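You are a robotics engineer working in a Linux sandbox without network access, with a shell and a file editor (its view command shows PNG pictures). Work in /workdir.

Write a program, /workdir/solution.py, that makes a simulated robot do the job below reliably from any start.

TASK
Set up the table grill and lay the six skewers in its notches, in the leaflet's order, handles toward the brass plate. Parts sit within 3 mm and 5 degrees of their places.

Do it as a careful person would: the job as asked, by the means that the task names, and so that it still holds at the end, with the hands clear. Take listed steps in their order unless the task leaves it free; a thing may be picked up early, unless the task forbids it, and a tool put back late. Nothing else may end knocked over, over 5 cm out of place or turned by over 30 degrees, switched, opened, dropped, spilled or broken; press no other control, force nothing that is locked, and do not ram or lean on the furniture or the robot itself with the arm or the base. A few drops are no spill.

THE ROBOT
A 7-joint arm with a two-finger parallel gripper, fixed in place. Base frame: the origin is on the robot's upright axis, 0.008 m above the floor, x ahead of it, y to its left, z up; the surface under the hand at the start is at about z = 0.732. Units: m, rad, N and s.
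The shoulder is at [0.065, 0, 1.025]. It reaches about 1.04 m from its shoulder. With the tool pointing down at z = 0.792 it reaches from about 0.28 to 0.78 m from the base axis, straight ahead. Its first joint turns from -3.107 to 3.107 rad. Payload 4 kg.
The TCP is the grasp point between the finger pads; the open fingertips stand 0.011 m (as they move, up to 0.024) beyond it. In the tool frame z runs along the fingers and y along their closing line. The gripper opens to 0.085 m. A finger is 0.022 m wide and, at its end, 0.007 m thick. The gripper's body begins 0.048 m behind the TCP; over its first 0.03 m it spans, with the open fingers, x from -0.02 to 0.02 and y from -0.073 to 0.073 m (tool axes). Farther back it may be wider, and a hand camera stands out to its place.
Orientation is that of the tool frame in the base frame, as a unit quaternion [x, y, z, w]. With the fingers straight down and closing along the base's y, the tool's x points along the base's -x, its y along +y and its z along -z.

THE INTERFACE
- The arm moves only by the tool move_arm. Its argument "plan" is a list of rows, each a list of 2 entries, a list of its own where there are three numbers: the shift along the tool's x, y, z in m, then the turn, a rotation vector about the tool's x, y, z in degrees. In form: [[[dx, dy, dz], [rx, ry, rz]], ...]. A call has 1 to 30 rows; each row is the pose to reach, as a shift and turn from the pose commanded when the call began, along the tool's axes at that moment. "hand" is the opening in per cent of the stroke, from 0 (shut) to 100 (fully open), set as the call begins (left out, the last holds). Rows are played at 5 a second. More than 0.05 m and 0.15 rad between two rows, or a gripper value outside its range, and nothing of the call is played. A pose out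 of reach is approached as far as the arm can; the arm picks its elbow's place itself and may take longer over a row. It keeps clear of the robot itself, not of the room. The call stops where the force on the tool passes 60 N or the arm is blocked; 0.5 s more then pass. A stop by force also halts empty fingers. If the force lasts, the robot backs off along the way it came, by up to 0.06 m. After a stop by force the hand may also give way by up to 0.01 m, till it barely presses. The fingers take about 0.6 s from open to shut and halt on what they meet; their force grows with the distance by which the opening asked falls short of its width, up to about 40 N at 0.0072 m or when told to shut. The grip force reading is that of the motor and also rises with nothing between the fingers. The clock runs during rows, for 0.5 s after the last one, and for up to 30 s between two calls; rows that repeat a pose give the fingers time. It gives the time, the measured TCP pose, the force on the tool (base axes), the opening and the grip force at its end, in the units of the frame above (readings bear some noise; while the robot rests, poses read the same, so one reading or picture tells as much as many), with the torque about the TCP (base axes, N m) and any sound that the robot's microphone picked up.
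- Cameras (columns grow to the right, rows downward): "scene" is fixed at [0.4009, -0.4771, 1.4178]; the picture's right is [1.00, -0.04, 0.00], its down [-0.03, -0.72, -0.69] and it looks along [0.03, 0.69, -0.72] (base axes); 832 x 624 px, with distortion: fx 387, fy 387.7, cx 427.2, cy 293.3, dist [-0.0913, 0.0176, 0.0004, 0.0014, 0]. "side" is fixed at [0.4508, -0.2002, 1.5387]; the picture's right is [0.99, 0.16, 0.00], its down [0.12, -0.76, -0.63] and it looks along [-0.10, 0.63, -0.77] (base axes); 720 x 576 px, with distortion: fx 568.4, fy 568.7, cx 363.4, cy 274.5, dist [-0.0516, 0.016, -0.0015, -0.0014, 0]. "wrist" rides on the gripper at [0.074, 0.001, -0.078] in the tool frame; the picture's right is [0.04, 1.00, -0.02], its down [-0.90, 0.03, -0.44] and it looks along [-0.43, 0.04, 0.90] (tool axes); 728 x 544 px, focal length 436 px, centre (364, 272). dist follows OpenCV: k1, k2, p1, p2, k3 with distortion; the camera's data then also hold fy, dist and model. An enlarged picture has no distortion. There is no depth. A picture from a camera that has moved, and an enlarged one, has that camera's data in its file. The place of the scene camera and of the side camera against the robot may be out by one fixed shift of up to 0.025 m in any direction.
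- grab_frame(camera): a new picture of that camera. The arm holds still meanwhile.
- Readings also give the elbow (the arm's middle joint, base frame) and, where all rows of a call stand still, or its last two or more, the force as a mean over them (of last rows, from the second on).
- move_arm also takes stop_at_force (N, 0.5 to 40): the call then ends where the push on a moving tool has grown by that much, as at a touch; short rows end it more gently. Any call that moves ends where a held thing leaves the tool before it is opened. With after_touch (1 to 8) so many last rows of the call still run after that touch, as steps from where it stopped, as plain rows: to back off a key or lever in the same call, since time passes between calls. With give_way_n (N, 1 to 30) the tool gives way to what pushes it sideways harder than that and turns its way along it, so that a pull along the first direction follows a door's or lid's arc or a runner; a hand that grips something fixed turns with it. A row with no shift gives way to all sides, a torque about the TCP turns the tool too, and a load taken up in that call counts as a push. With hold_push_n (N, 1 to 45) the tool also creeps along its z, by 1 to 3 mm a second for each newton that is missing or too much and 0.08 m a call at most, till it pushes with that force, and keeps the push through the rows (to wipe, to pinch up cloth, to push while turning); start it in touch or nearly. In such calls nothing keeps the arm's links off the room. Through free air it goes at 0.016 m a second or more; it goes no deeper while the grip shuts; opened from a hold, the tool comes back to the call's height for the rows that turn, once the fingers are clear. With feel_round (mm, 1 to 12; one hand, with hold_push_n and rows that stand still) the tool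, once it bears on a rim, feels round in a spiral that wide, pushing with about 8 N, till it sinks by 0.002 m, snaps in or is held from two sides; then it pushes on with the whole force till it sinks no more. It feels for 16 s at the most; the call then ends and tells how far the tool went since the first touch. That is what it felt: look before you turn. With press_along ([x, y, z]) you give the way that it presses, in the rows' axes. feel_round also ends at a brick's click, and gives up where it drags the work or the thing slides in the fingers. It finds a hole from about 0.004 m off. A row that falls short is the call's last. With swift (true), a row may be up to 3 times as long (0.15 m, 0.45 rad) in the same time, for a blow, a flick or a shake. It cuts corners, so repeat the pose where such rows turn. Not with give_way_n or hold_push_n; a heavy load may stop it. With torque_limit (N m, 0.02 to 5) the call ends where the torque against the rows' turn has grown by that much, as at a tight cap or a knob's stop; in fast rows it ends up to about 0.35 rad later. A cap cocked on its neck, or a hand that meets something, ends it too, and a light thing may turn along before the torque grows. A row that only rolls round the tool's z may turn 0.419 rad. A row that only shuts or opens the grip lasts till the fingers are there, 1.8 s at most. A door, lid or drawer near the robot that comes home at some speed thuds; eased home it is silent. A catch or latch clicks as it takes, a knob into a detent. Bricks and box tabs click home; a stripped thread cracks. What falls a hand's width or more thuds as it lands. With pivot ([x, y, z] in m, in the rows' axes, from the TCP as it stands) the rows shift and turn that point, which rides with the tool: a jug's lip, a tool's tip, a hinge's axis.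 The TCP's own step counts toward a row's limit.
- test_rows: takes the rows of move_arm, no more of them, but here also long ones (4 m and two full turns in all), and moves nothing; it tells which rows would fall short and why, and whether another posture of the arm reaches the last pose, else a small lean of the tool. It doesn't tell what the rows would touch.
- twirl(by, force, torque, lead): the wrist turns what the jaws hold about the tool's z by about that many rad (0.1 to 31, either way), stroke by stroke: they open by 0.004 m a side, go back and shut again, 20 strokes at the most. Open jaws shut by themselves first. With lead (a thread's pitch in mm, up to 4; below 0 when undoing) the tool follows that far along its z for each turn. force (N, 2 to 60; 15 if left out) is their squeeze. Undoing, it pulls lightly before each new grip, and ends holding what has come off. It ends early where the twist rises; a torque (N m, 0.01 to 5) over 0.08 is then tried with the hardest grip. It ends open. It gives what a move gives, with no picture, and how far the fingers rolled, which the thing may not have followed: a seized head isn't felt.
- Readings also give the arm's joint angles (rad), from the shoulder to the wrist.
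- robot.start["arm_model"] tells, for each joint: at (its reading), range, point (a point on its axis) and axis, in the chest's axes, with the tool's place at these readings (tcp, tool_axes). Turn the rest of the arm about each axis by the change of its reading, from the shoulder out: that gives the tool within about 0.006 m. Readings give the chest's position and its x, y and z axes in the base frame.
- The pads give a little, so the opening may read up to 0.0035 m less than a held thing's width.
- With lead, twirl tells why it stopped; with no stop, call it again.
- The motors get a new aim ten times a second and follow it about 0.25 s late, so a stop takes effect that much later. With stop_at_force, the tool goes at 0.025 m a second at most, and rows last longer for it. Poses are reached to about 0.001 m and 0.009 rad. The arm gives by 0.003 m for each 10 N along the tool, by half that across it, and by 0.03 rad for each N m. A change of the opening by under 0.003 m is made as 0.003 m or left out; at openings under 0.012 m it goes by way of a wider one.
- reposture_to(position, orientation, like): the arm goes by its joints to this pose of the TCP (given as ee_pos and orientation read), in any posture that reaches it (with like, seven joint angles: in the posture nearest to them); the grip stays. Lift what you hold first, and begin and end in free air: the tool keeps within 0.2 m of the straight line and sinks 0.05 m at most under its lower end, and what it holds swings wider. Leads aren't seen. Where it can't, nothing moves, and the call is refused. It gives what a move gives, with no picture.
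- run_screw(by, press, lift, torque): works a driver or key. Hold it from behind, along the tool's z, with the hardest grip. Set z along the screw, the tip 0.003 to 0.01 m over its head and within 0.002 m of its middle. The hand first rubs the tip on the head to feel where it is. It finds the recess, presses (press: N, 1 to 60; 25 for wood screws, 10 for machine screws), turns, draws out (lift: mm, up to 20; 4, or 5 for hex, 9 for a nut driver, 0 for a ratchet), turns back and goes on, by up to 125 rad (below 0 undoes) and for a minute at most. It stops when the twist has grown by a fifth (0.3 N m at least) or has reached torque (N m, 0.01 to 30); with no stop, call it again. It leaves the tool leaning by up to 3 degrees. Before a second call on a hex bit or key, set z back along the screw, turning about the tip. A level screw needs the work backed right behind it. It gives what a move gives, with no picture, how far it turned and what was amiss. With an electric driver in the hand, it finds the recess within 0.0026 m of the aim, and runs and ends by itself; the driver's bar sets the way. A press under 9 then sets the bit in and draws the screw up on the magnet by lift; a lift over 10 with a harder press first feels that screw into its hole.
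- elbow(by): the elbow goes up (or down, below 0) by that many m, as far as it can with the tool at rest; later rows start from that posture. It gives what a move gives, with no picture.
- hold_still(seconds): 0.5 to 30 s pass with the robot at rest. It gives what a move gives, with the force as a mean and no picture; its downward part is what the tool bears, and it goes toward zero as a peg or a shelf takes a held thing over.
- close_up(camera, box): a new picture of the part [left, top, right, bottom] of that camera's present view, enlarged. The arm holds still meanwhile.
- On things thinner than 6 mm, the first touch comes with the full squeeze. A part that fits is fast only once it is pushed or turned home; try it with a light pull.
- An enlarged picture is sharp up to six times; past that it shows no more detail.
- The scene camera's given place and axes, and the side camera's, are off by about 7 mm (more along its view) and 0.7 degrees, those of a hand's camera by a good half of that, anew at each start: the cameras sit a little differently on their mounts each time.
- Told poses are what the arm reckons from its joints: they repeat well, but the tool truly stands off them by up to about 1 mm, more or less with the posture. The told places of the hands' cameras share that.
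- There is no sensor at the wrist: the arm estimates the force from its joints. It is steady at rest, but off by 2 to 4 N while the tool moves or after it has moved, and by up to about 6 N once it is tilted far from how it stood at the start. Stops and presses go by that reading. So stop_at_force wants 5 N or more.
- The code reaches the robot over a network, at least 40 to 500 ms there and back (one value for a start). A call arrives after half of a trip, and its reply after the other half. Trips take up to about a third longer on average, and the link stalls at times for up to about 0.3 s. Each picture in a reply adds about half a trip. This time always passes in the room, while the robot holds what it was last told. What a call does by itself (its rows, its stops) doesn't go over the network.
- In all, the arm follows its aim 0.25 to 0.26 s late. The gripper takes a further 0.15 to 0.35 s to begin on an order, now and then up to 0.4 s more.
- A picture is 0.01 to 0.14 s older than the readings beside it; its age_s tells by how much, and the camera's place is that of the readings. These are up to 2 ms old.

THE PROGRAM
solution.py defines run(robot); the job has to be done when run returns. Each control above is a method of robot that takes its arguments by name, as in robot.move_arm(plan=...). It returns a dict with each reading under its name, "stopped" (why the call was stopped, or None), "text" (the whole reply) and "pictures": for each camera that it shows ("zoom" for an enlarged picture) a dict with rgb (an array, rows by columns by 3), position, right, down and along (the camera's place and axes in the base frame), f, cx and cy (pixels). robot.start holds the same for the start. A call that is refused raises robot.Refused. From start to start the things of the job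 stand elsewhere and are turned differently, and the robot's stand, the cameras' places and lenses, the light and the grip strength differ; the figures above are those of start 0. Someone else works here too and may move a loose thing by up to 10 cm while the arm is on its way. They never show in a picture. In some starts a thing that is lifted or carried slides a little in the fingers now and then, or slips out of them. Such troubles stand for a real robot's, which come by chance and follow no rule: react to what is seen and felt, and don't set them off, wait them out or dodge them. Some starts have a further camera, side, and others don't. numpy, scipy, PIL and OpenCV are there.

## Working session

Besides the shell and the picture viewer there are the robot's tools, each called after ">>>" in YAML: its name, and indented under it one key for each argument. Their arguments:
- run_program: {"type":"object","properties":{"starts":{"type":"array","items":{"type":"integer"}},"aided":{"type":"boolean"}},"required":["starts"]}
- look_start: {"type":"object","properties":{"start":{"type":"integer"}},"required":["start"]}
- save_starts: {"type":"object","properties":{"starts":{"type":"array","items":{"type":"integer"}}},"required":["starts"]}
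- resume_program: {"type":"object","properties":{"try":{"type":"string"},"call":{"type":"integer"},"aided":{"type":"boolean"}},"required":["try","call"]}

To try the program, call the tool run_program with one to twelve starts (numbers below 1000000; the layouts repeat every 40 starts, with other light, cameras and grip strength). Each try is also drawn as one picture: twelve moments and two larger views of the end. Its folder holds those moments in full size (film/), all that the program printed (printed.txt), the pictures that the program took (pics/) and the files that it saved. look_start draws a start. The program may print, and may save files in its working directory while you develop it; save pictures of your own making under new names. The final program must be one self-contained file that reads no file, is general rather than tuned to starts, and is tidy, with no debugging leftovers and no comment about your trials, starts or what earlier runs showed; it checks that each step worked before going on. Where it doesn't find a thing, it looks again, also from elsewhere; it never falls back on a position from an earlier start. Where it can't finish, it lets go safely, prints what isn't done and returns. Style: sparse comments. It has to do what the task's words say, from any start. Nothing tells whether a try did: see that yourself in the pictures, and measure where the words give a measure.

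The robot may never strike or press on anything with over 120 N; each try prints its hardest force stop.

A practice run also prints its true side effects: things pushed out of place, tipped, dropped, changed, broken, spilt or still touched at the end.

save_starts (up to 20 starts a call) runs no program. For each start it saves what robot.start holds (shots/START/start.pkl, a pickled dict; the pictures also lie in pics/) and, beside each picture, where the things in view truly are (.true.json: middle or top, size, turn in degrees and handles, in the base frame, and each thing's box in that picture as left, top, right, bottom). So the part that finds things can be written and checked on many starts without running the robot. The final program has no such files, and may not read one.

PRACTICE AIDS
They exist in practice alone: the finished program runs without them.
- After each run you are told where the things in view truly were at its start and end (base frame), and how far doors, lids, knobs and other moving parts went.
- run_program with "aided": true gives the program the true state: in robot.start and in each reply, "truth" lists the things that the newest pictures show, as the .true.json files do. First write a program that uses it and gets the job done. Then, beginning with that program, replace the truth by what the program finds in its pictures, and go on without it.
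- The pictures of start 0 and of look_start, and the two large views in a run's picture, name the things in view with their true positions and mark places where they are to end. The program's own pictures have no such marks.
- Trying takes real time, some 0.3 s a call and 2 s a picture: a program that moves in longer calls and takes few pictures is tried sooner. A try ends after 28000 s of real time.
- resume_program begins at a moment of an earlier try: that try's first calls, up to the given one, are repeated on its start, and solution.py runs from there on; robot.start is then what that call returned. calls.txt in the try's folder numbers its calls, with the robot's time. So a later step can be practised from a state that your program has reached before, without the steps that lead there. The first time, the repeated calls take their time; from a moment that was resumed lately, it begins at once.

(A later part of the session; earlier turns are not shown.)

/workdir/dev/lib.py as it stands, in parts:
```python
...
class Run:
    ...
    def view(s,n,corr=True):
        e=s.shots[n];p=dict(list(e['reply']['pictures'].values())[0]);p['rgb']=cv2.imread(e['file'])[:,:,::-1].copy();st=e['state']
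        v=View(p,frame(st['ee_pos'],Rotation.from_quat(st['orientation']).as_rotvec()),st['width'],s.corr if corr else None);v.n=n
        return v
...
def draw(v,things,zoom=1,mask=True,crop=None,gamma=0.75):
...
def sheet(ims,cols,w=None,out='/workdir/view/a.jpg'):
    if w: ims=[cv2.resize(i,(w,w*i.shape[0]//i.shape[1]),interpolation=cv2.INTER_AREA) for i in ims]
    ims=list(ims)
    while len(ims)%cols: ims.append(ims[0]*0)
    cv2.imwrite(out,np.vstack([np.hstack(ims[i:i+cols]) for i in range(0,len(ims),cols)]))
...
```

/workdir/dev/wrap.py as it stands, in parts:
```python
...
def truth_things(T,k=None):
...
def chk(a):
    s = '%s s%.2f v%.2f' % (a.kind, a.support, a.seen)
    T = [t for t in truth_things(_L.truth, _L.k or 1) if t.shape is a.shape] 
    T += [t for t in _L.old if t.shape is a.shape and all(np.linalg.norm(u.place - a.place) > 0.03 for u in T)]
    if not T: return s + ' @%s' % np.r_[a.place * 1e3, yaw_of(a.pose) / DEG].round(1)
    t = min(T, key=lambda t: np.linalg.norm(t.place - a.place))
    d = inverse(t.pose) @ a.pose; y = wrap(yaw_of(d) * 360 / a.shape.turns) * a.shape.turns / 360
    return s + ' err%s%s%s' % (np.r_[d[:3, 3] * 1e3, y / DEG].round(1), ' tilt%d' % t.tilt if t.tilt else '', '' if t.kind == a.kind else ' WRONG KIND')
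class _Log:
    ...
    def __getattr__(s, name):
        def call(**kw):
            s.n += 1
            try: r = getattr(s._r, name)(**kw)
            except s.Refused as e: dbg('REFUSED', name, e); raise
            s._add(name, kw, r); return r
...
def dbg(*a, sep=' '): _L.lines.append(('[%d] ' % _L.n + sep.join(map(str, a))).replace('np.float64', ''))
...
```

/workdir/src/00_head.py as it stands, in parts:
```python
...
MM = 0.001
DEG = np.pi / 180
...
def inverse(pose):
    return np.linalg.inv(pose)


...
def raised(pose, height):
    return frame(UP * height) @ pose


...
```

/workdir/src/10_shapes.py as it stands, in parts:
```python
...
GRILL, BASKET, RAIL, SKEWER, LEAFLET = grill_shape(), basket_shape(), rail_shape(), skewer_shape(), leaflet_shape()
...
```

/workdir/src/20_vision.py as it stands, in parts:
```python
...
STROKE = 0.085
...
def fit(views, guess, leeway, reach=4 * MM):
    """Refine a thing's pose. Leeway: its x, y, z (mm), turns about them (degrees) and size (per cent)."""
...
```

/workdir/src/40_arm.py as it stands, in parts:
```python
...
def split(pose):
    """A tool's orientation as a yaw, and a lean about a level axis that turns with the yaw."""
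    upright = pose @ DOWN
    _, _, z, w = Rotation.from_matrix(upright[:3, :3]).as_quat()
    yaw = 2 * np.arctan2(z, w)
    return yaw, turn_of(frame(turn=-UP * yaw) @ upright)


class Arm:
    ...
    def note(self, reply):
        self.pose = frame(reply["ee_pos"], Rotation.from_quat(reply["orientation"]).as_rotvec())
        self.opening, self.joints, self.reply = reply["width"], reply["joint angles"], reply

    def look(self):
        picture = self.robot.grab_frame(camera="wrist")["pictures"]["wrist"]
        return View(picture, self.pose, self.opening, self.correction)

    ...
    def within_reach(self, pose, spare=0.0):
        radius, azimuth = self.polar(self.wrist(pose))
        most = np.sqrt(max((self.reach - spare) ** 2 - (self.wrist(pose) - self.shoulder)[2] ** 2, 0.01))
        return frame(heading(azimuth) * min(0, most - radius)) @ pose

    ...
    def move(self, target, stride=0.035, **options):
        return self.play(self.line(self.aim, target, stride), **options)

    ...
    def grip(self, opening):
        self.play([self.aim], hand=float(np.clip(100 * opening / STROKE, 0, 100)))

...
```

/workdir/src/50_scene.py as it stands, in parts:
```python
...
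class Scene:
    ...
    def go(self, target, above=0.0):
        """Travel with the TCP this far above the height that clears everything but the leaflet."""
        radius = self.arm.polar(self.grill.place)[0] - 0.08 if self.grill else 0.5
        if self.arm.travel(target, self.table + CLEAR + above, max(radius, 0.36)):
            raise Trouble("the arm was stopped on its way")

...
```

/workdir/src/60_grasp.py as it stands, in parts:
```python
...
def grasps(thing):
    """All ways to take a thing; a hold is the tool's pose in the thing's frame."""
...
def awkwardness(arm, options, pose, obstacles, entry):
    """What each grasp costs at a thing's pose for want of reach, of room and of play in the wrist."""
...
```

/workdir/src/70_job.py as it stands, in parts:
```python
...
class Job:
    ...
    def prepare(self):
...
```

```bash
cd /workdir && cat runs/006_start0/dbg.txt | cut -c1-220
```

```text
[1] REFUSED reposture_to it found no way there; nothing moved
[4] grill [((0.65), (0.91), (0.97)), ((0.56), (0.73), (1.0)), ((0.44), (0.57), (1.0))]
[24] calib 302 [ 1.4 -2.9  3.9  1.5 -4.3 -3.6 -0.6] [(0.89), (0.89), (0.43), (0.3)] grill s0.86 v1.00 err[ 0.3  0.3 -0.9 -0. ]
[24] brass 0.7738095238095238 1.0 [0.13 0.55 0.69 0.76]
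[24] loose
      basket s0.97 v1.00 err[ 0.3 -0.1 -0.9 -0.2]
      basket s0.96 v1.00 err[-0.6 -0.2 -0.9 -0.2]
      mince s0.87 v1.00 err[ 1.1 -0.  -0.7 -0.4]
      chicken s0.83 v1.00 err[-0.4 -0.3 -0.7 -0.4]
      pepper s0.83 v1.00 err[-1.   1.  -0.7 -0.4]
      chicken s0.80 v1.00 err[-2.1 -0.2 -0.7 -0.6]
      rail s0.80 v1.00 err[-0.1  1.4 -0.9 -0.4]
      rail s0.79 v1.00 err[-0.   0.4 -0.9 -0.6]
      pepper s0.78 v1.00 err[-1.7 -1.  -0.7 -0.7]
      mince s0.77 v1.00 err[-0.9  1.1 -0.7 -0. ]
[24] leaflet [(0.72), (0.72), (0.71), (0.38)] 0.9347086667540753 0.407165151039906 ['mcpmcp', 'mcpmcp', 'mcpmcp', 'Ncpmcp']
[26] == a basket basket s0.90 v1.00 err[-0.5 -0.9 -0.9 -0.2] cost 0.1 [0. 0. 0.] [ 0.  0. 53.] 0.036000000000000004 [  0.   0. 180.]
[28] hover basket s0.72 v1.00 err[ 0.  -0.9 -0.9 -0.1]
[31] width 0.0132 39.6 [1.8, -1.3, 1.3] [ 0.20465679  0.24682708 -0.31394925]
[32] in hand [-0.4 -0.5  1.2] [-0.4  0.  -0.1] basket s0.83 v0.66 err[-0.4 -1.4  0.3 -0.3]
[35] in hand [0.2 0.6 1.1] [-1.7  0.  -0.1] basket s0.13 v0.66 err[ 0.1 -0.2 13.4 -0.2] tilt1
[35] check grill grill s0.81 v0.54 err[ 0.   0.9 -0.9 -0.2]
[37] in hand [0.1 0.4 0.7] [ 0.5 -0.   0. ] basket s0.14 v0.67 err[ 0.3  1.  14.  -0.2] tilt1
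[37] check grill grill s0.79 v0.31 err[-0.7  0.9 -0.9 -0.4]
[41] settled [[-0.1, -0.3, 0.6], [-0.2, -0.7, 0.8]] [1.4, -1.1, -2.1] [0.23, 0.02, 0.11]
[42] STOP stopped in row 18: the force on the tool changed by as much as was asked; the commanded pose now lies on the row's line, as far along as the tool got ['fill', 'put', 'move', 'play']
[42] down stopped in row 18: the force on the tool changed by as much as was asked; the commanded pose now lies on the row's line, as far along as the tool got [[0.1, -0.1, 12.4], [-0.3, -1.1, 12.2]] [0.7, -2.0, 0.2] [0.
[43] in hand [-0.1 -0.8  0.4] [ 0.8 -0.   0.1] basket s0.56 v0.66 err[-0.  -0.3 13.7 -0.1]
[48] check grill grill s0.91 v1.00 err[-0.1  0.2 -0.9 -0. ]
[48] placed [ 0.2  2.  -0. ] [-0. -0.  0.] basket s0.89 v1.00 err[-0.7 -1.   1.  -0. ]
[50] == a basket basket s0.88 v1.00 err[ 0.   0.2 -0.9 -0.1] cost 0.1 [0. 0. 0.] [ 0.  0. 53.] 0.036000000000000004 [0. 0. 0.]
[52] hover basket s0.80 v1.00 err[-0.  -0.  -0.9 -0.1]
[55] width 0.0132 39.6 [-0.9, -2.0, 0.0] [ 1.12817123  1.07021515 -0.21394924]
[56] in hand [1.  0.4 1.7] [-0.1 -0.  -0.2] basket s0.96 v0.66 err[ 0.1  0.9  0.8 -0.3]
[59] in hand [0.7 0.5 1.7] [-0.2 -0.  -0.2] basket s0.88 v0.66 err[-0.2  0.8  0.6  0.3]
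[59] check grill grill s0.85 v0.39 err[-0.   0.2 -0.9  0.1]
[61] in hand [ 0.6 -0.3 -0.2] [-0.2 -0.  -0. ] basket s0.90 v0.66 err[ 0.2  1.   0.5 -0.1]
[61] check grill grill s0.77 v0.26 err[ 0.   1.4 -0.9 -0.1]
[62] settled [[0.2, 0.2, -0.5], [-0.0, -0.3, 0.0]] [-0.4, -1.4, -2.1] [0.27, -0.11, 0.21]
[63] down None [[0.4, 0.4, -0.8], [0.3, 0.1, -0.2]] [1.6, -0.4, 0.4] [0.06, 0.15, 0.15]
[64] in hand [-0.4  0.2 -0.3] [0.3 0.  0.1] basket s0.61 v0.66 err[ 0.1  1.3  0.1 -0.1]
[69] check grill grill s0.92 v1.00 err[-0.1  0.5 -0.9 -0. ]
[69] placed [ 0.1  1.  -0. ] [ 0.   0.  -0.3] basket s0.86 v1.00 err[ 0.1  0.9  1.  -0.3]
[71] == a rail rail s0.86 v1.00 err[-0.6  1.1 -0.9 -0.4] cost 0.3 [0. 0. 0.] [ 0.  0. 28.] 0.034 [0. 0. 0.]
[73] hover rail s0.78 v0.77 err[-0.1  1.  -0.9 -0.4]
[76] width 0.0135 39.5 [0.9, -0.1, 0.1] [ 1.12758674  0.44437365 -0.38764441]
[77] in hand [ 0.9 -0.1  0.9] [-0.  -0.3 -0.1] rail s0.91 v0.26 err[-0.3  0.3 -0.  -0.4]
[81] in hand [ 0.5 -0.3  0.7] [ 0.  -0.5 -0.2] rail s0.94 v0.25 err[-0.7 -0.7  1.  -0.3]
[81] check grill grill s0.94 v0.27 err[ 0.1  0.5 -0.9 -0.2]
[83] in hand [0.1 0.1 1.3] [-0.  0.  0.] rail s0.92 v0.25 err[-0.7 -0.8  2.1 -0.3] tilt1
[83] check grill grill s0.93 v0.14 err[ 0.1  0.4 -0.9 -0.2]
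[84] settled [[-0.1, 0.4, -0.3], [-0.2, 0.3, -0.9]] [1.1, 0.0, -2.6] [0.04, 0.13, 0.04]
[85] down None [[0.3, 0.1, 1.0], [0.4, 0.5, 2.7]] [-1.2, -2.7, 3.5] [0.09, -0.17, 0.36]
[86] in hand [ 0.7 -0.1 -0.7] [ 0.  -0.7 -0.1] rail s0.88 v0.25 err[-0.9 -0.6  0.3 -0.2]
[91] check grill grill s0.73 v1.00 err[-0.   0.2 -0.9 -0. ]
[91] placed [0.5 0.8 0. ] [ 0. -0. -0.] rail s0.89 v1.00 err[-0.1 -0.8 -0.9 -0.1]
[93] == a rail rail s0.85 v1.00 err[-0.4  0.5 -0.9 -0.5] cost 0.3 [0. 0. 0.] [ 0.  0. 28.] 0.034 [0. 0. 0.]
[95] hover rail s0.77 v0.77 err[ 0.1 -0.1 -0.9 -0.5]
[98] width 0.0135 39.7 [0.2, 0.0, 0.8] [ 0.87246668  0.68815728 -1.08764441]
[99] in hand [ 0.9 -0.4  0.7] [ 0.  -0.2 -0.1] rail s0.93 v0.27 err[-0.8  0.2 -0.2 -0.6]
[102] in hand [ 0.8 -0.6  0.9] [-0.  -0.1 -0.1] rail s0.95 v0.26 err[-0.5 -0.2  0.2 -0.1] tilt1
[102] check grill grill s0.63 v0.23 err[ 0.4  2.6 -0.9 -0.1]
[104] in hand [ 0.3  0.1 -0.1] [ 0.  -0.1 -0. ] rail s0.93 v0.26 err[-0.8 -0.6  0.7 -0.1] tilt1
[104] check grill grill s0.56 v0.08 err[-0.2  1.5 -0.9 -0.7]
[107] settled [[0.0, -0.4, 0.5], [0.1, -0.1, 0.2]] [0.8, -0.7, -1.7] [0.1, 0.11, 0.0]
[108] STOP stopped in row 7: the force on the tool changed by as much as was asked; the commanded pose now lies on the row's line, as far along as the tool got ['fill', 'put', 'move', 'play']
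[108] down stopped in row 7: the force on the tool changed by as much as was asked; the commanded pose now lies on the row's line, as far along as the tool got [[0.8, -0.6, 7.8], [0.9, -0.3, 5.1]] [2.2, -0.9, 0.1] [0.19,
[109] in hand [ 0.  -0.3  0.1] [-0.   1.3 -0. ] rail s0.91 v0.25 err[-0.6 -1.3  5.7  0.3] tilt3
[114] check grill grill s0.50 v1.00 err[ 0.1  0.7 -0.9 -0.1]
[114] placed [ 1.2 -0.1 -0. ] [-0.  -0.  -0.2] rail s0.65 v1.00 err[-1.1  0.6 -0.9  0.7] tilt3
[116] == skewer 1 (mince) mince s0.78 v1.00 err[ 0.2 -0.1 -0.7 -0.8] cost 0.1 [0. 0. 0.] [-98.   0.  19.] 0.026000000000000002 [0. 0. 0.]
[118] hover mince s0.71 v0.70 err[ 1.1  0.5 -0.7 -0.6]
[121] width 0.0041 35.5 [1.5, -2.3, 1.1] [-0.77332099 -0.7514342   1.9338255 ]
[122] in hand [ 0.9 -0.7  0.5] [0.  0.4 0.5] mince s0.41 v0.31 err[ 2.6 -0.6 -0.2  0.9]
[125] in hand [ 1.6 -0.6  0.6] [-0.   0.9  0.2] mince s0.62 v0.31 err[ 2.6 -0.5  0.4  0.1] tilt1
[125] check grill grill s0.38 v0.27 err[ 0.1  0.9 -0.9  0.1]
[127] in hand [0.2 0.3 0.2] [-0.   0.4 -0.2] mince s0.59 v0.31 err[ 3.7 -1.   0.7 -0.3] tilt1
[127] check grill grill s0.44 v0.24 err[-0.5  1.  -0.9  0.1]
[129] settled [[-0.1, 0.1, 0.1], [0.0, 0.0, -0.8]] [3.0, -1.5, 1.2] [-0.04, 0.07, 0.0]
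[130] down None [[0.0, 0.5, 1.8], [0.2, 0.4, 3.3]] [2.7, -3.4, 6.4] [0.29, -0.02, -0.05]
[131] in hand [-1.3 -0.2  0.5] [0.  0.4 0.1] mince s0.52 v0.31 err[  4.6  -0.7 -15.9   0.1] tilt14
[136] check grill grill s0.51 v1.00 err[-0.2  0.6 -0.9 -0.1]
[136] placed [-2.8  0.9  0. ] [ 0.   0.  -0.6] mince s0.47 v1.00 err[ -7.8 -17.7  -8.  -50.7] tilt86
[138] == skewer 2 (chicken) chicken s0.70 v1.00 err[-1.6 -2.  -0.7 -1.3] cost 0.8 [ 0. 12.  0.] [-94.   0.  20.] 0.026000000000000002 [0. 0. 0.]
[141] hover chicken s0.67 v0.66 err[-1.9 -1.6 -0.7 -1.1]
[144] width 0.0089 39.5 [1.6, 0.5, -0.2] [1.08520227 0.90823045 2.51479934]
[145] in hand [-1.5  0.7  1.1] [ 0.  -1.4 -0.6] chicken s0.54 v0.39 err[-3.1  0.9  0.4 -0.7]
[149] in hand [-1.8  0.7 -0.5] [-0.  -0.5 -0.3] chicken s0.53 v0.39 err[-1.9  1.1 -0.6 -0.4]
[149] check grill grill s0.39 v0.23 err[-0.2  0.4 -0.9 -0.1]
[151] in hand [-0.1 -0.  -0. ] [-0.   0.1  0.1] chicken s0.64 v0.39 err[-2.2  1.4 -0.9 -0.2] tilt1
[151] check grill grill s0.68 v0.23 err[-0.3  1.2 -0.9  0.3]
[155] settled [[0.3, -0.6, -0.8], [0.3, -0.6, -0.3]] [0.8, -1.6, -0.8] [0.15, 0.07, 0.0]
[156] STOP stopped in row 6: the force on the tool changed by as much as was asked; the commanded pose now lies on the row's line, as far along as the tool got ['fill', 'put', 'move', 'play']
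[156] down stopped in row 6: the force on the tool changed by as much as was asked; the commanded pose now lies on the row's line, as far along as the tool got [[-0.0, -0.1, 7.1], [-0.0, -0.1, 8.7]] [0.6, -2.1, 1.4] [0.3
[157] in hand [-1.9 -0.3 -0.7] [ 0.  -0.7  0.3] chicken s0.62 v0.43 err[-4.6  0.9 -3.8 -0.4] tilt2
[162] check grill grill s0.51 v1.00 err[-0.1  0.6 -0.9 -0.1]
[162] placed [0.6 1.4 0. ] [ 0.   0.  -0.6] chicken s0.67 v1.00 err[-1.8 -0.5 -6.  -6.7] tilt55
[164] == skewer 3 (pepper) pepper s0.73 v1.00 err[-1.5 -1.8 -0.7 -0.9] cost 1.7 [ 0. 24.  0.] [-89.   0.  21.] 0.026000000000000002 [0. 0. 0.]
[167] hover pepper s0.75 v0.62 err[-3.2 -1.1 -0.7 -0.5]
[170] width 0.0097 39.4 [1.8, -0.4, -2.0] [0.51669764 0.40120573 0.74395402]
[171] in hand [-1.6  0.3 -0.1] [ 0.  -1.3  0.2] pepper s0.57 v0.43 err[-4.8 -0.8 -0.8 -0.3]
[175] in hand [-0.1  0.2 -1.7] [ 0.   0.7 -0.3] pepper s0.54 v0.43 err[-2.7 -0.2 -2.7 -0.3] tilt2
[175] check grill grill s0.26 v0.21 err[-0.6 -0.1 -0.9  0.1]
[177] in hand [ 0.  -0.  -0.4] [-0.   0.2 -0.1] pepper s0.61 v0.42 err[-2.1 -0.4 -2.9 -0.4] tilt1
[177] check grill grill s0.52 v0.15 err[-0.1 -0.7 -0.9 -0.3]
[180] settled [[0.2, 0.3, 0.2], [0.2, 0.3, -0.0]] [-1.7, -2.6, -0.2] [0.35, -0.23, 0.15]
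[181] down None [[-0.0, 0.4, 0.5], [-0.1, 0.4, 1.3]] [-1.2, -3.3, 3.0] [0.45, -0.2, 0.21]
[182] in hand [-0.5 -0.6  0.8] [-0.  -0.2 -0.1] pepper s0.65 v0.43 err[-2.6 -0.3 -9.3 -0.3] tilt4
[187] check grill grill s0.51 v1.00 err[ 0.   0.8 -0.9 -0.1]
[187] placed [-0.5  0.2  0. ] [-0.  -0.   0.7] pepper s0.54 v1.00 err[-1.8  2.2 -5.   3.6] tilt45
[189] == skewer 4 (mince) mince s0.79 v1.00 err[-1.   0.7 -0.7 -0.1] cost 0.7 [ 0. 12.  0.] [-94.   0.  20.] 0.026000000000000002 [0. 0. 0.]
[192] hover mince s0.75 v0.66 err[-2.1  0.5 -0.7 -0.1]
[195] width 0.0041 36.3 [0.6, -1.0, 0.5] [ 1.64480378 -0.2834256   1.88468207]
[196] in hand [-0.7 -0.2  0.4] [0.  0.5 0.2] mince s0.22 v0.32 err[-3.6 -0.2 -0.3  0.1]
[200] in hand [-0.5 -0.3  0. ] [ 0.  -0.7  0.5] mince s0.45 v0.32 err[-1.8 -0.  -0.1  0.4]
[200] check grill grill s0.43 v0.28 err[ 0.3  0.6 -0.9 -0.1]
[202] in hand [-2.4 -0.   0.1] [-0.  -2.5  0.5] mince s0.55 v0.34 err[-4.5 -0.7 -0.   1.4] tilt1
[202] check grill grill s0.77 v0.18 err[ 0.3  2.  -0.9  0.5]
[206] settled [[0.0, 0.4, 0.5], [0.6, 0.2, 1.0]] [0.1, -1.4, -1.0] [0.16, 0.06, 0.02]
[207] down None [[0.2, 1.2, 1.6], [0.7, 1.0, 3.2]] [-0.9, -0.6, 3.3] [0.41, -0.13, 0.16]
[208] in hand [ 0.3 -0.6 -1.1] [ 0.   1.2 -0.2] mince s0.66 v0.34 err[-4.2 -0.7 -2.6  1.2] tilt2
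[213] check grill grill s0.52 v1.00 err[-0.3  0.5 -0.9 -0. ]
[213] placed [ 0.2 -0.9  0. ] [-0.  -0.  -0.3] mince s0.64 v1.00 err[-10.5 -10.1  -3.  -34.3] tilt86
[215] == skewer 5 (chicken) chicken s0.72 v1.00 err[-0.9  0.1 -0.7  0. ] cost 2.4 [0. 0. 0.] [-90.   0.  19.] 0.019 [0. 0. 0.]
[218] hover chicken s0.74 v0.74 err[-0.5  0.2 -0.7 -0.1]
[221] width 0.0092 40.1 [0.3, -1.5, 0.5] [0.98318199 0.33918183 2.43382551]
[222] in hand [-0.6  0.5 -1.2] [-0.  -0.9  0.1] chicken s0.52 v0.42 err[-1.   0.7 -1.9  0. ]
[226] in hand [-0.   0.4 -0.7] [-0.   2.   0.6] chicken s0.73 v0.42 err[-0.2  0.4 -0.9  0.5] tilt1
[226] check grill grill s0.52 v0.31 err[ 0.3  1.3 -0.9 -0.3]
[228] in hand [-0.5 -0.1  0.4] [ 0.  -0.2 -0.1] chicken s0.75 v0.42 err[-0.2  0.8  0.1  0.6] tilt1
[228] check grill grill s0.52 v0.28 err[-0.   0.8 -0.9 -0.1]
[230] settled [[-0.1, -0.1, -0.2], [-0.1, -0.1, -1.6]] [-0.5, -0.9, -2.0] [0.33, -0.18, 0.08]
[231] STOP stopped in row 6: the force on the tool changed by as much as was asked; the commanded pose now lies on the row's line, as far along as the tool got ['fill', 'put', 'move', 'play']
[231] down stopped in row 6: the force on the tool changed by as much as was asked; the commanded pose now lies on the row's line, as far along as the tool got [[0.2, 0.6, 4.5], [0.3, 0.6, 4.6]] [-0.5, -1.0, -0.1] [0.3, 
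[232] in hand [-0.5  0.1  0.4] [-0.  -0.7 -0.2] chicken s0.80 v0.42 err[-0.5  0.9 -1.   0.6] tilt3
[237] check grill grill s0.52 v1.00 err[ 0.   0.8 -0.9 -0.1]
[237] placed [ 0.4 -0.7 -0. ] [-0.  -0.   0.5] chicken s0.57 v1.00 err[-0.9 -1.6 -3.   0.4] tilt8
[239] == skewer 6 (pepper) pepper s0.76 v1.00 err[-1.3  0.8 -0.7 -0.4] cost 0.4 [0. 6. 0.] [-96.   0.  20.] 0.026000000000000002 [0. 0. 0.]
[242] hover pepper s0.70 v0.68 err[-1.3  1.2 -0.7  0.2]
[245] width 0.0092 39.4 [0.5, 0.7, 0.4] [-0.02261583  1.13455639  1.0575828 ]
[246] in hand [-0.4 -0.2  0. ] [-0.   1.3 -0.2] pepper s0.63 v0.40 err[-1.7  1.  -0.7  0. ]
[250] in hand [-1.5 -0.8 -0.8] [ 0.  -0.7  0.3] pepper s0.63 v0.41 err[-2.2  0.5 -1.4  0.4] tilt1
[250] check grill grill s0.56 v0.21 err[ 0.4  1.4 -0.9 -0.3]
[252] in hand [ 0.2  0.1 -0.2] [-0.  -0.2 -0.1] pepper s0.68 v0.41 err[-1.8  0.4 -1.9 -0.4] tilt1
[252] check grill grill s0.57 v0.21 err[-0.1  1.  -0.9 -0. ]
[256] settled [[0.3, 0.7, -0.7], [1.1, 0.4, -0.2]] [0.0, 0.3, 0.1] [-0.01, -0.07, 0.03]
[257] down None [[0.2, 0.6, -0.7], [0.9, 0.3, 0.0]] [-0.6, -1.1, 0.4] [0.18, -0.14, 0.04]
[258] in hand [-0.5  0.1 -0.4] [-0.   0.4 -0.2] pepper s0.61 v0.41 err[-2.1 -0.3 -2.7 -0.4] tilt1
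[263] check grill grill s0.51 v1.00 err[ 0.2  0.7 -0.9 -0. ]
[263] placed [ 3.1 -0.3  0. ] [0.  0.  0.5] pepper s0.48 v0.69 err[-0.3 -1.4 -1.  -0.5] tilt45
```

View /workdir/runs/006_start0/film.png

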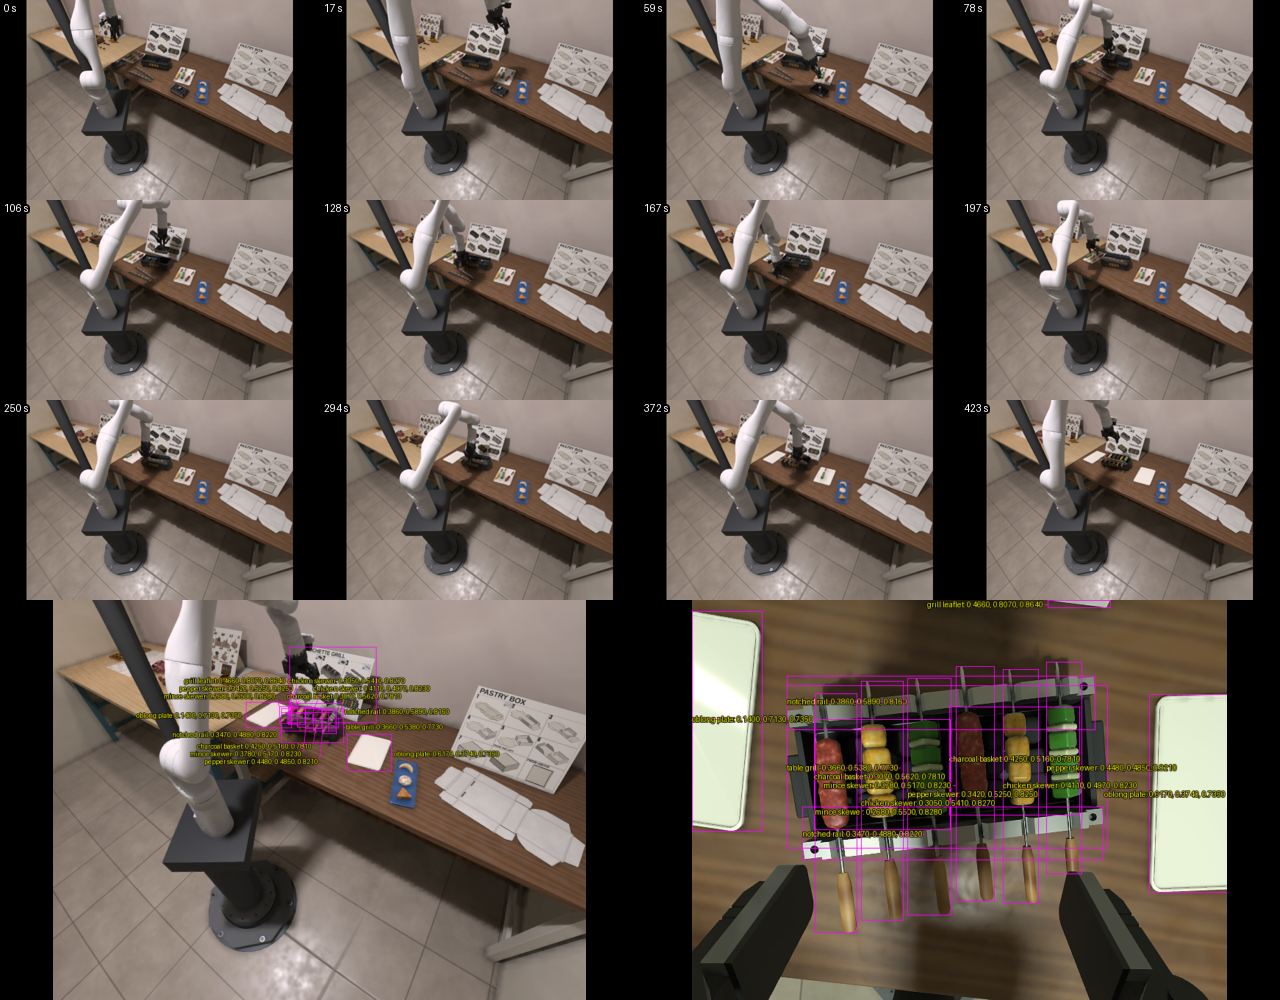

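```bash
cd /workdir && cat > dev/show.py <<'E'
exec(open('dev/lib.py').read())
r=Run(sys.argv[1]);ns=list(map(int,sys.argv[2:]))
cols=2 if len(ns)<5 else 3 if len(ns)<10 else 4
sheet([draw(r.view(n),[],mask=False) for n in ns],cols,{2:728,3:620,4:480}[cols])
E
python dev/show.py runs/006_start0 118 122 131 145 246 258; ls runs/006_start0 runs/006_start0/film; python - <<'E'
import pickle
L=pickle.load(open('/workdir/runs/006_start0/log.pkl','rb'))
for e in L:
    if e['n'] in (121,144): print(e['reply']['text'][:900])
for e in L:
    if e['n'] in (252,258,263): print(e['n'],[t for t in e['reply']['truth'] if 'pepper' in t['name'] or e['n']==263])
E
```

```text
runs/006_start0:
calls.txt
corr.npy
dbg.txt
film
film.png
log.pkl
pics
printed.txt
solution.py

runs/006_start0/film:
00_0s.png
01_17s.png
02_59s.png
03_78s.png
04_106s.png
05_128s.png
06_167s.png
07_197s.png
08_250s.png
09_294s.png
10_372s.png
11_423s.png
clock: 202.1
ee_pos: [0.152, 0.6333, 0.7621]
orientation: [0.886, 0.463, 0.004, 0.002]
force: [1.5, -2.3, 1.1]
mean force: [1.7, -1.9, 0.98]
moment: [0.33, 0.08, 0.04]
width: 0.0041
gripper_force: 35.5
joint angles: [1.426, 1.063, -0.005, 1.033, 0.016, 1.045, -0.473]
elbow: [0.118, 0.3631, 1.229]
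joints allow a turn about the tool's z of: [2.967, -4.014]
chest position: [0.0, 0.0001, 1.0246]
chest axes: [[1.0, 0.0, 0.0], [0.0, 1.0, 0.0], [0.0, 0.0, 1.0]]
clock: 237.3
ee_pos: [0.1711, 0.7577, 0.7631]
orientation: [-0.443, 0.89, 0.041, 0.097]
force: [1.6, 0.5, -0.2]
mean force: [1.34, 0.38, -0.18]
moment: [0.01, 0.17, 0.19]
width: 0.0089
gripper_force: 39.5
joint angles: [1.354, 1.353, -0.618, 0.487, 0.77, 1.237, 2.391]
elbow: [0.1539, 0.3989, 1.1191]
joints allow a turn about the tool's z of: [5.585, -0.698]
chest position: [0.0, 0.0001, 1.0246]
chest axes: [[1.0, 0.0, 0.0], [0.0, 1.0, 0.0], [0.0, 0.0, 1.0]]
252 [{'name': 'pepper skewer', 'centre': [0.342, 0.525, 0.825], 'size': [0.02, 0.193, 0.02], 'yaw': -25.0, 'tilt': 53, 'foot_top_z': [0.805, 0.845]}, {'name': 'pepper skewer', 'centre': [0.448, 0.483, 0.846], 'size': [0.02, 0.193, 0.02], 'yaw': -21.0, 'tilt': 1, 'foot_top_z': [0.834, 0.858]}]
258 [{'name': 'pepper skewer', 'centre': [0.342, 0.525, 0.825], 'size': [0.02, 0.193, 0.02], 'yaw': -26.0, 'tilt': 53, 'foot_top_z': [0.805, 0.845]}, {'name': 'pepper skewer', 'centre': [0.448, 0.484, 0.822], 'size': [0.02, 0.193, 0.02], 'yaw': -21.0, 'tilt': 1, 'foot_top_z': [0.81, 0.833]}]
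263 [{'name': 'table grill', 'centre': [0.366, 0.538, 0.773], 'size': [0.287, 0.122, 0.083], 'yaw': -21.0, 'tilt': 0, 'foot_top_z': [0.732, 0.815]}, {'name': 'charcoal basket', 'centre': [0.425, 0.516, 0.781], 'size': [0.117, 0.092, 0.048], 'yaw': -21.0, 'tilt': 0, 'foot_top_z': [0.757, 0.805]}, {'name': 'charcoal basket', 'centre': [0.307, 0.562, 0.781], 'size': [0.117, 0.092, 0.048], 'yaw': 159.0, 'tilt': 0, 'foot_top_z': [0.757, 0.805]}, {'name': 'notched rail', 'centre': [0.347, 0.488, 0.822], 'size': [0.251, 0.013, 0.025], 'yaw': 158.0, 'tilt': 3, 'foot_top_z': [0.804, 0.84]}, {'name': 'notched rail', 'centre': [0.386, 0.589, 0.816], 'size': [0.251, 0.013, 0.025], 'yaw': 159.0, 'tilt': 0, 'foot_top_z': [0.804, 0.828]}, {'name': 'mince skewer', 'centre': [0.268, 0.55, 0.828], 'size': [0.02, 0.193, 0.02], 'yaw': 32.0, 'tilt': 86, 'foot_top_z': [0.808, 0.848]}, {'name': 'chicken skewer', 'centre': [0.411, 0.497, 0.823], 'size': [0.02, 0.193, 0.02], 'yaw': -21.0, 'tilt': 8, 'foot_top_z': [0.809, 0.837]}, {'name': 'pepper skewer', 'centre': [0.342, 0.525, 0.825], 'size': [0.02, 0.193, 0.02], 'yaw': -26.0, 'tilt': 52, 'foot_top_z': [0.805, 0.846]}, {'name': 'mince skewer', 'centre': [0.378, 0.517, 0.823], 'size': [0.02, 0.193, 0.02], 'yaw': 12.0, 'tilt': 86, 'foot_top_z': [0.808, 0.838]}, {'name': 'chicken skewer', 'centre': [0.305, 0.541, 0.827], 'size': [0.02, 0.193, 0.02], 'yaw': -10.0, 'tilt': 68, 'foot_top_z': [0.806, 0.847]}, {'name': 'pepper skewer', 'centre': [0.448, 0.485, 0.821], 'size': [0.02, 0.193, 0.02], 'yaw': -20.0, 'tilt': 45, 'foot_top_z': [0.806, 0.837]}, {'name': 'grill leaflet', 'centre': [0.466, 0.807, 0.864], 'size': [0.42, 0.193, 0.265], 'yaw': -33.0, 'tilt': 0, 'foot_top_z': [0.732, 0.997]}, {'name': 'oblong plate', 'centre': [0.14, 0.713, 0.735],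 'size': [0.143, 0.221, 0.006], 'yaw': -36.0, 'tilt': 0, 'foot_top_z': [0.732, 0.738]}, {'name': 'oblong plate', 'centre': [0.617, 0.374, 0.735], 'size': [0.143, 0.221, 0.006], 'yaw': -26.0, 'tilt': 0, 'foot_top_z': [0.732, 0.738]}]
```

View /workdir/view/a.jpg

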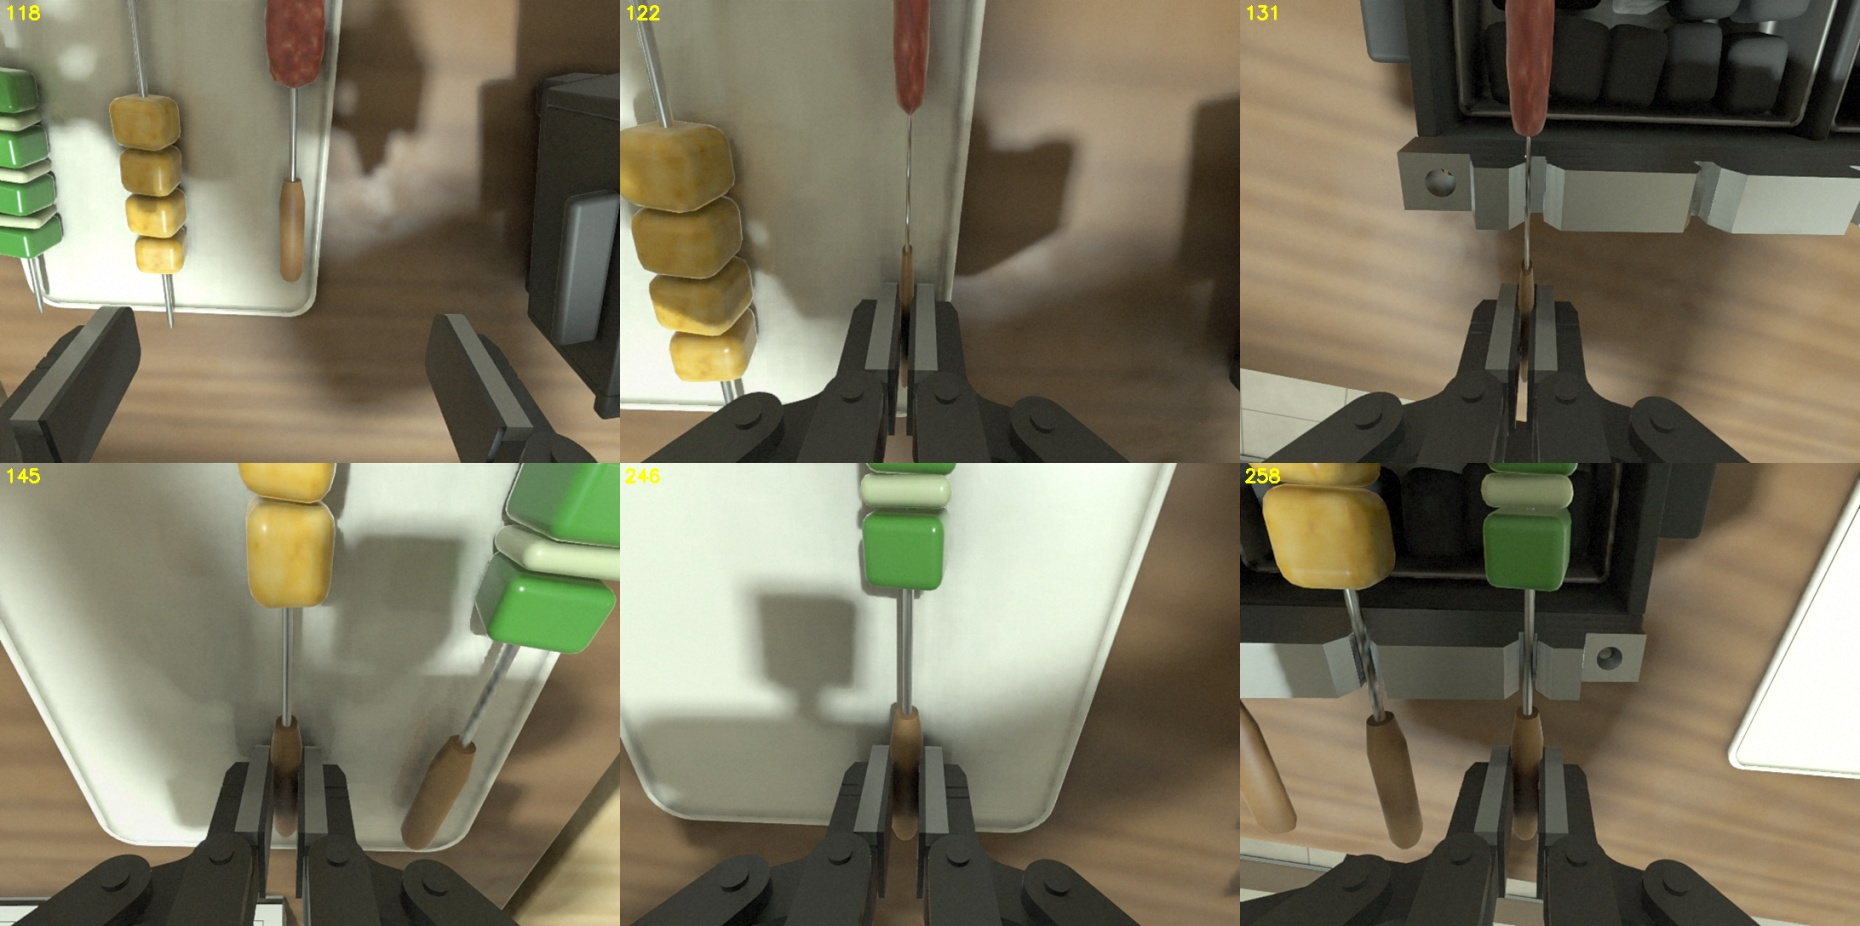

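```bash
cd /workdir
cat > solution.py <<'E'
import numpy as np
Z=[[0,0,0],[0,0,0]]
def run(robot):
    robot.grab_frame(camera='wrist')
    for w in (13,12,11.5,11,10.5,10,9.5,9,8.5):
        robot.move_arm(plan=[Z],hand=20/.85)
        r=robot.move_arm(plan=[Z],hand=w/.85)
        r2=robot.hold_still(seconds=1)
        print(w,r['width'],r['gripper_force'],r2['width'],r2['gripper_force'])
        robot.grab_frame(camera='wrist')
    robot.move_arm(plan=[Z],hand=20/.85);robot.hold_still(seconds=2)
    robot.grab_frame(camera='wrist')
E
sed -n '118,122p;142,145p' runs/006_start0/calls.txt | cut -c1-150
```

```text
118 198.7 s move_arm
119 200.9 s move_arm
120 202.1 s move_arm
121 202.4 s grab_frame
122 203.7 s move_arm
142 236.2 s move_arm
143 237.3 s move_arm
144 237.4 s grab_frame
145 238.7 s move_arm
```

>>> resume_program:
  try: "006_start0"
  call: 120
  aided: true

```text
start 0: the program ran to its end; ended at 242 s after 40 calls; force stops 0; side effects: skewer kefta0 broken; the hand isn't clear of skewer kefta0; picture: runs/007_start0/film.png
truly, at the start (base frame, m): table grill middle [0.366, 0.538, 0.773], turned -21.0 degrees; charcoal basket middle [-0.001, 0.569, 0.756], turned 35.0 degrees; charcoal basket middle [0.541, 0.181, 0.756], turned 139.0 degrees; notched rail middle [0.22, 0.373, 0.744], turned -34.0 degrees; notched rail middle [0.254, 0.421, 0.744], turned -45.0 degrees; mince skewer middle [0.195, 0.693, 0.746], turned -34.0 degrees; chicken skewer middle [0.561, 0.377, 0.746], turned 149.0 degrees; pepper skewer middle [0.091, 0.737, 0.746], turned 139.0 degrees; mince skewer middle [0.643, 0.338, 0.746], turned 142.0 degrees; chicken skewer middle [0.13, 0.7, 0.746], turned 144.0 degrees; pepper skewer middle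 [0.605, 0.383, 0.746], turned 156.0 degrees; oblong plate middle [0.14, 0.712, 0.735], turned -36.0 degrees
truly, at the end (base frame, m): table grill middle [0.366, 0.538, 0.773], turned -21.0 degrees; charcoal basket middle [0.425, 0.516, 0.781], turned -21.0 degrees; charcoal basket middle [0.307, 0.563, 0.781], turned 159.0 degrees; notched rail middle [0.346, 0.487, 0.816], turned 159.0 degrees; notched rail middle [0.386, 0.589, 0.816], turned 159.0 degrees; mince skewer middle [0.195, 0.693, 0.746], turned -35.0 degrees; chicken skewer middle [0.561, 0.377, 0.746], turned 149.0 degrees; pepper skewer middle [0.091, 0.737, 0.746], turned 139.0 degrees; mince skewer middle [0.643, 0.338, 0.746], turned 142.0 degrees; chicken skewer middle [0.13, 0.7, 0.746], turned 144.0 degrees; pepper skewer middle [0.605, 0.383, 0.746], turned 156.0 degrees; oblong plate middle [0.14, 0.712, 0.735], turned -36.0 degrees; grill leaflet middle [0.466, 0.807, 0.864], turned -33.0 degrees
13 0.0127 0.0 0.0127 0.1
12 0.0119 0.1 0.0119 0.0
11.5 0.0119 0.1 0.0119 0.1
11 0.0108 0.1 0.0108 0.0
10.5 0.0108 0.1 0.0108 0.0
10 0.01 0.0 0.01 0.1
9.5 0.01 0.0 0.01 0.1
9 0.01 0.0 0.01 0.2
8.5 0.0081 0.0 0.0081 0.0
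```

```bash
cd /workdir && cat > solution.py <<'E'
import numpy as np
Z=[[0,0,0],[0,0,0]]
def run(robot):
    robot.move_arm(plan=[[[0,0,-0.03],[0,0,0]]])
    for h in np.arange(17,7,-0.4):
        robot.move_arm(plan=[Z],hand=24)
        r=robot.move_arm(plan=[Z],hand=h)
        print('%.1f %.2f:%.1f'%(h,h*.85,r['width']*1e3),end=' | ')
    print()
    robot.move_arm(plan=[Z],hand=30)
    robot.move_arm(plan=[[[0,0,0.01*i],[0,0,0]] for i in (1,2,3)])
    robot.grab_frame(camera='wrist')
    for w in (13,12,11,10):
        robot.move_arm(plan=[Z],hand=20/.85)
        r=robot.move_arm(plan=[Z],hand=w/.85)
        r2=robot.hold_still(seconds=1)
        print(w,r['width'],r['gripper_force'],r2['width'],r2['gripper_force'])
        robot.grab_frame(camera='wrist')
    print(r['text'])
    robot.move_arm(plan=[Z],hand=40/.85);robot.hold_still(seconds=2)
    robot.grab_frame(camera='wrist')
E
sed -i "s/except s.Refused as e: dbg('REFUSED', name, e); raise/except s.Refused as e: s.n -= 1; dbg('REFUSED', name, e); raise/" dev/wrap.py
```

```text
(no output)
```

>>> resume_program:
  try: "006_start0"
  call: 119
  aided: true

```text
start 0: the program ran to its end; ended at 281 s after 73 calls; force stops 0; side effects: the hand isn't clear of skewer chicken1; picture: runs/008_start0/film.png
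truly, at the start (base frame, m): table grill middle [0.366, 0.538, 0.773], turned -21.0 degrees; charcoal basket middle [-0.001, 0.569, 0.756], turned 35.0 degrees; charcoal basket middle [0.541, 0.181, 0.756], turned 139.0 degrees; notched rail middle [0.22, 0.373, 0.744], turned -34.0 degrees; notched rail middle [0.254, 0.421, 0.744], turned -45.0 degrees; mince skewer middle [0.195, 0.693, 0.746], turned -34.0 degrees; chicken skewer middle [0.561, 0.377, 0.746], turned 149.0 degrees; pepper skewer middle [0.091, 0.737, 0.746], turned 139.0 degrees; mince skewer middle [0.643, 0.338, 0.746], turned 142.0 degrees; chicken skewer middle [0.13, 0.7, 0.746], turned 144.0 degrees; pepper skewer middle [0.605, 0.383, 0.746], turned 156.0 degrees; oblong plate middle [0.14, 0.712, 0.735], turned -36.0 degrees
truly, at the end (base frame, m): table grill middle [0.366, 0.538, 0.773], turned -21.0 degrees; charcoal basket middle [0.425, 0.516, 0.781], turned -21.0 degrees; charcoal basket middle [0.307, 0.563, 0.781], turned 159.0 degrees; notched rail middle [0.346, 0.487, 0.816], turned 159.0 degrees; notched rail middle [0.386, 0.589, 0.816], turned 159.0 degrees; mince skewer middle [0.194, 0.694, 0.746], turned -35.0 degrees; chicken skewer middle [0.561, 0.377, 0.746], turned 149.0 degrees; pepper skewer middle [0.091, 0.737, 0.746], turned 139.0 degrees; mince skewer middle [0.643, 0.338, 0.746], turned 142.0 degrees; chicken skewer middle [0.13, 0.7, 0.746], turned 144.0 degrees; pepper skewer middle [0.605, 0.383, 0.746], turned 156.0 degrees; oblong plate middle [0.14, 0.712, 0.735], turned -36.0 degrees; grill leaflet middle [0.466, 0.807, 0.864], turned -33.0 degrees
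17.0 14.45:14.3 | 16.6 14.11:14.3 | 16.2 13.77:13.5 | 15.8 13.43:13.5 | 15.4 13.09:13.5 | 15.0 12.75:12.4 | 14.6 12.41:12.4 | 14.2 12.07:12.4 | 13.8 11.73:11.6 | 13.4 11.39:11.6 | 13.0 11.05:11.6 | 12.6 10.71:10.5 | 12.2 10.37:10.5 | 11.8 10.03:9.2 | 11.4 9.69:10.0 | 11.0 9.35:10.0 | 10.6 9.01:8.4 | 10.2 8.67:8.9 | 9.8 8.33:7.6 | 9.4 7.99:8.9 | 9.0 7.65:8.1 | 8.6 7.31:8.1 | 8.2 6.97:5.9 | 7.8 6.63:5.9 | 7.4 6.29:5.9 | 
13 0.0132 0.1 0.0132 0.0
12 0.0119 0.1 0.0119 0.1
11 0.0111 0.1 0.0111 0.4
10 0.0108 1.4 0.0108 0.6
clock: 275.6
ee_pos: [0.1519, 0.6338, 0.7652]
orientation: [0.886, 0.463, 0.001, 0.004]
force: [0.3, -0.6, 0.0]
mean force: [0.37, -0.67, -0.26]
moment: [0.08, -0.04, 0.07]
width: 0.0108
gripper_force: 1.4
joint angles: [1.421, 1.066, -0.017, 1.016, 0.024, 1.066, -0.476]
elbow: [0.1199, 0.363, 1.2279]
joints allow a turn about the tool's z of: [2.967, -4.014]
chest position: [0.0, 0.0001, 1.0246]
chest axes: [[1.0, 0.0, 0.0], [0.0, 1.0, 0.0], [0.0, 0.0, 1.0]]
```

```bash
cd /workdir && cat > dev/exp_grip.py <<'E'

def run(robot):
    job = Job(robot); job.prepare(); arm, scene = job.arm, job.scene
    done = set()
    for thing in [t for t in scene.loose if t.shape is SKEWER]:
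        first = thing.kind not in done; done.add(thing.kind)
        options = list(grasps(thing))
        costs = [g.cost for g in options] + awkwardness(arm, options, thing.pose, [t for t in scene.loose if t is not thing] + [scene.grill], 0.02)
        grasp = options[costs.argmin()]
        scene.go(arm.within_reach(raised(thing.pose @ grasp.hold, 0.06)), 0.03)
        thing = fit([arm.look()], thing, (1, 3, 0, 0, 0, 2, 0), 3 * MM)
        target = thing.pose @ grasp.hold
        arm.move(arm.within_reach(raised(target, 0.03)), hand=100 * grasp.opening / STROKE)
        arm.move(target, 4 * MM); arm.look()
        dbg('==', chk(thing), 'k %.3f' % scene.scale, (split(grasp.hold)[1] / DEG).round(), ((inverse(target) @ arm.pose)[:3, 3] * 1e3).round(1))
        for w in (11, 10, 9, 8, 7, 6, 5) if first else (10, 9, 8):
            arm.grip(w * MM); a = (arm.opening * 1e3, arm.reply['gripper_force'])
            arm.move(arm.within_reach(raised(target, 0.015)), 5 * MM)
            arm.note(robot.hold_still(seconds=3)); arm.look()
            t = min([t for t in truth_things(_L.truth, _L.k) if t.shape is SKEWER], key=lambda t: np.linalg.norm(t.place - thing.place))
            dbg(w, '%.1f %.1f' % a, '-> %.1f %.1f' % (arm.opening * 1e3, arm.reply['gripper_force']), 'rise %.0f tilt %d' % ((t.place - thing.place)[2] * 1e3, t.tilt))
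            arm.move(target, 5 * MM); arm.grip(grasp.opening); arm.look()
        arm.move(arm.within_reach(raised(target, 0.05)), 0.015); arm.grip(STROKE)
E
cat src/*.py dev/exp_grip.py dev/wrap.py > solution.py
```

```text
(no output)
```

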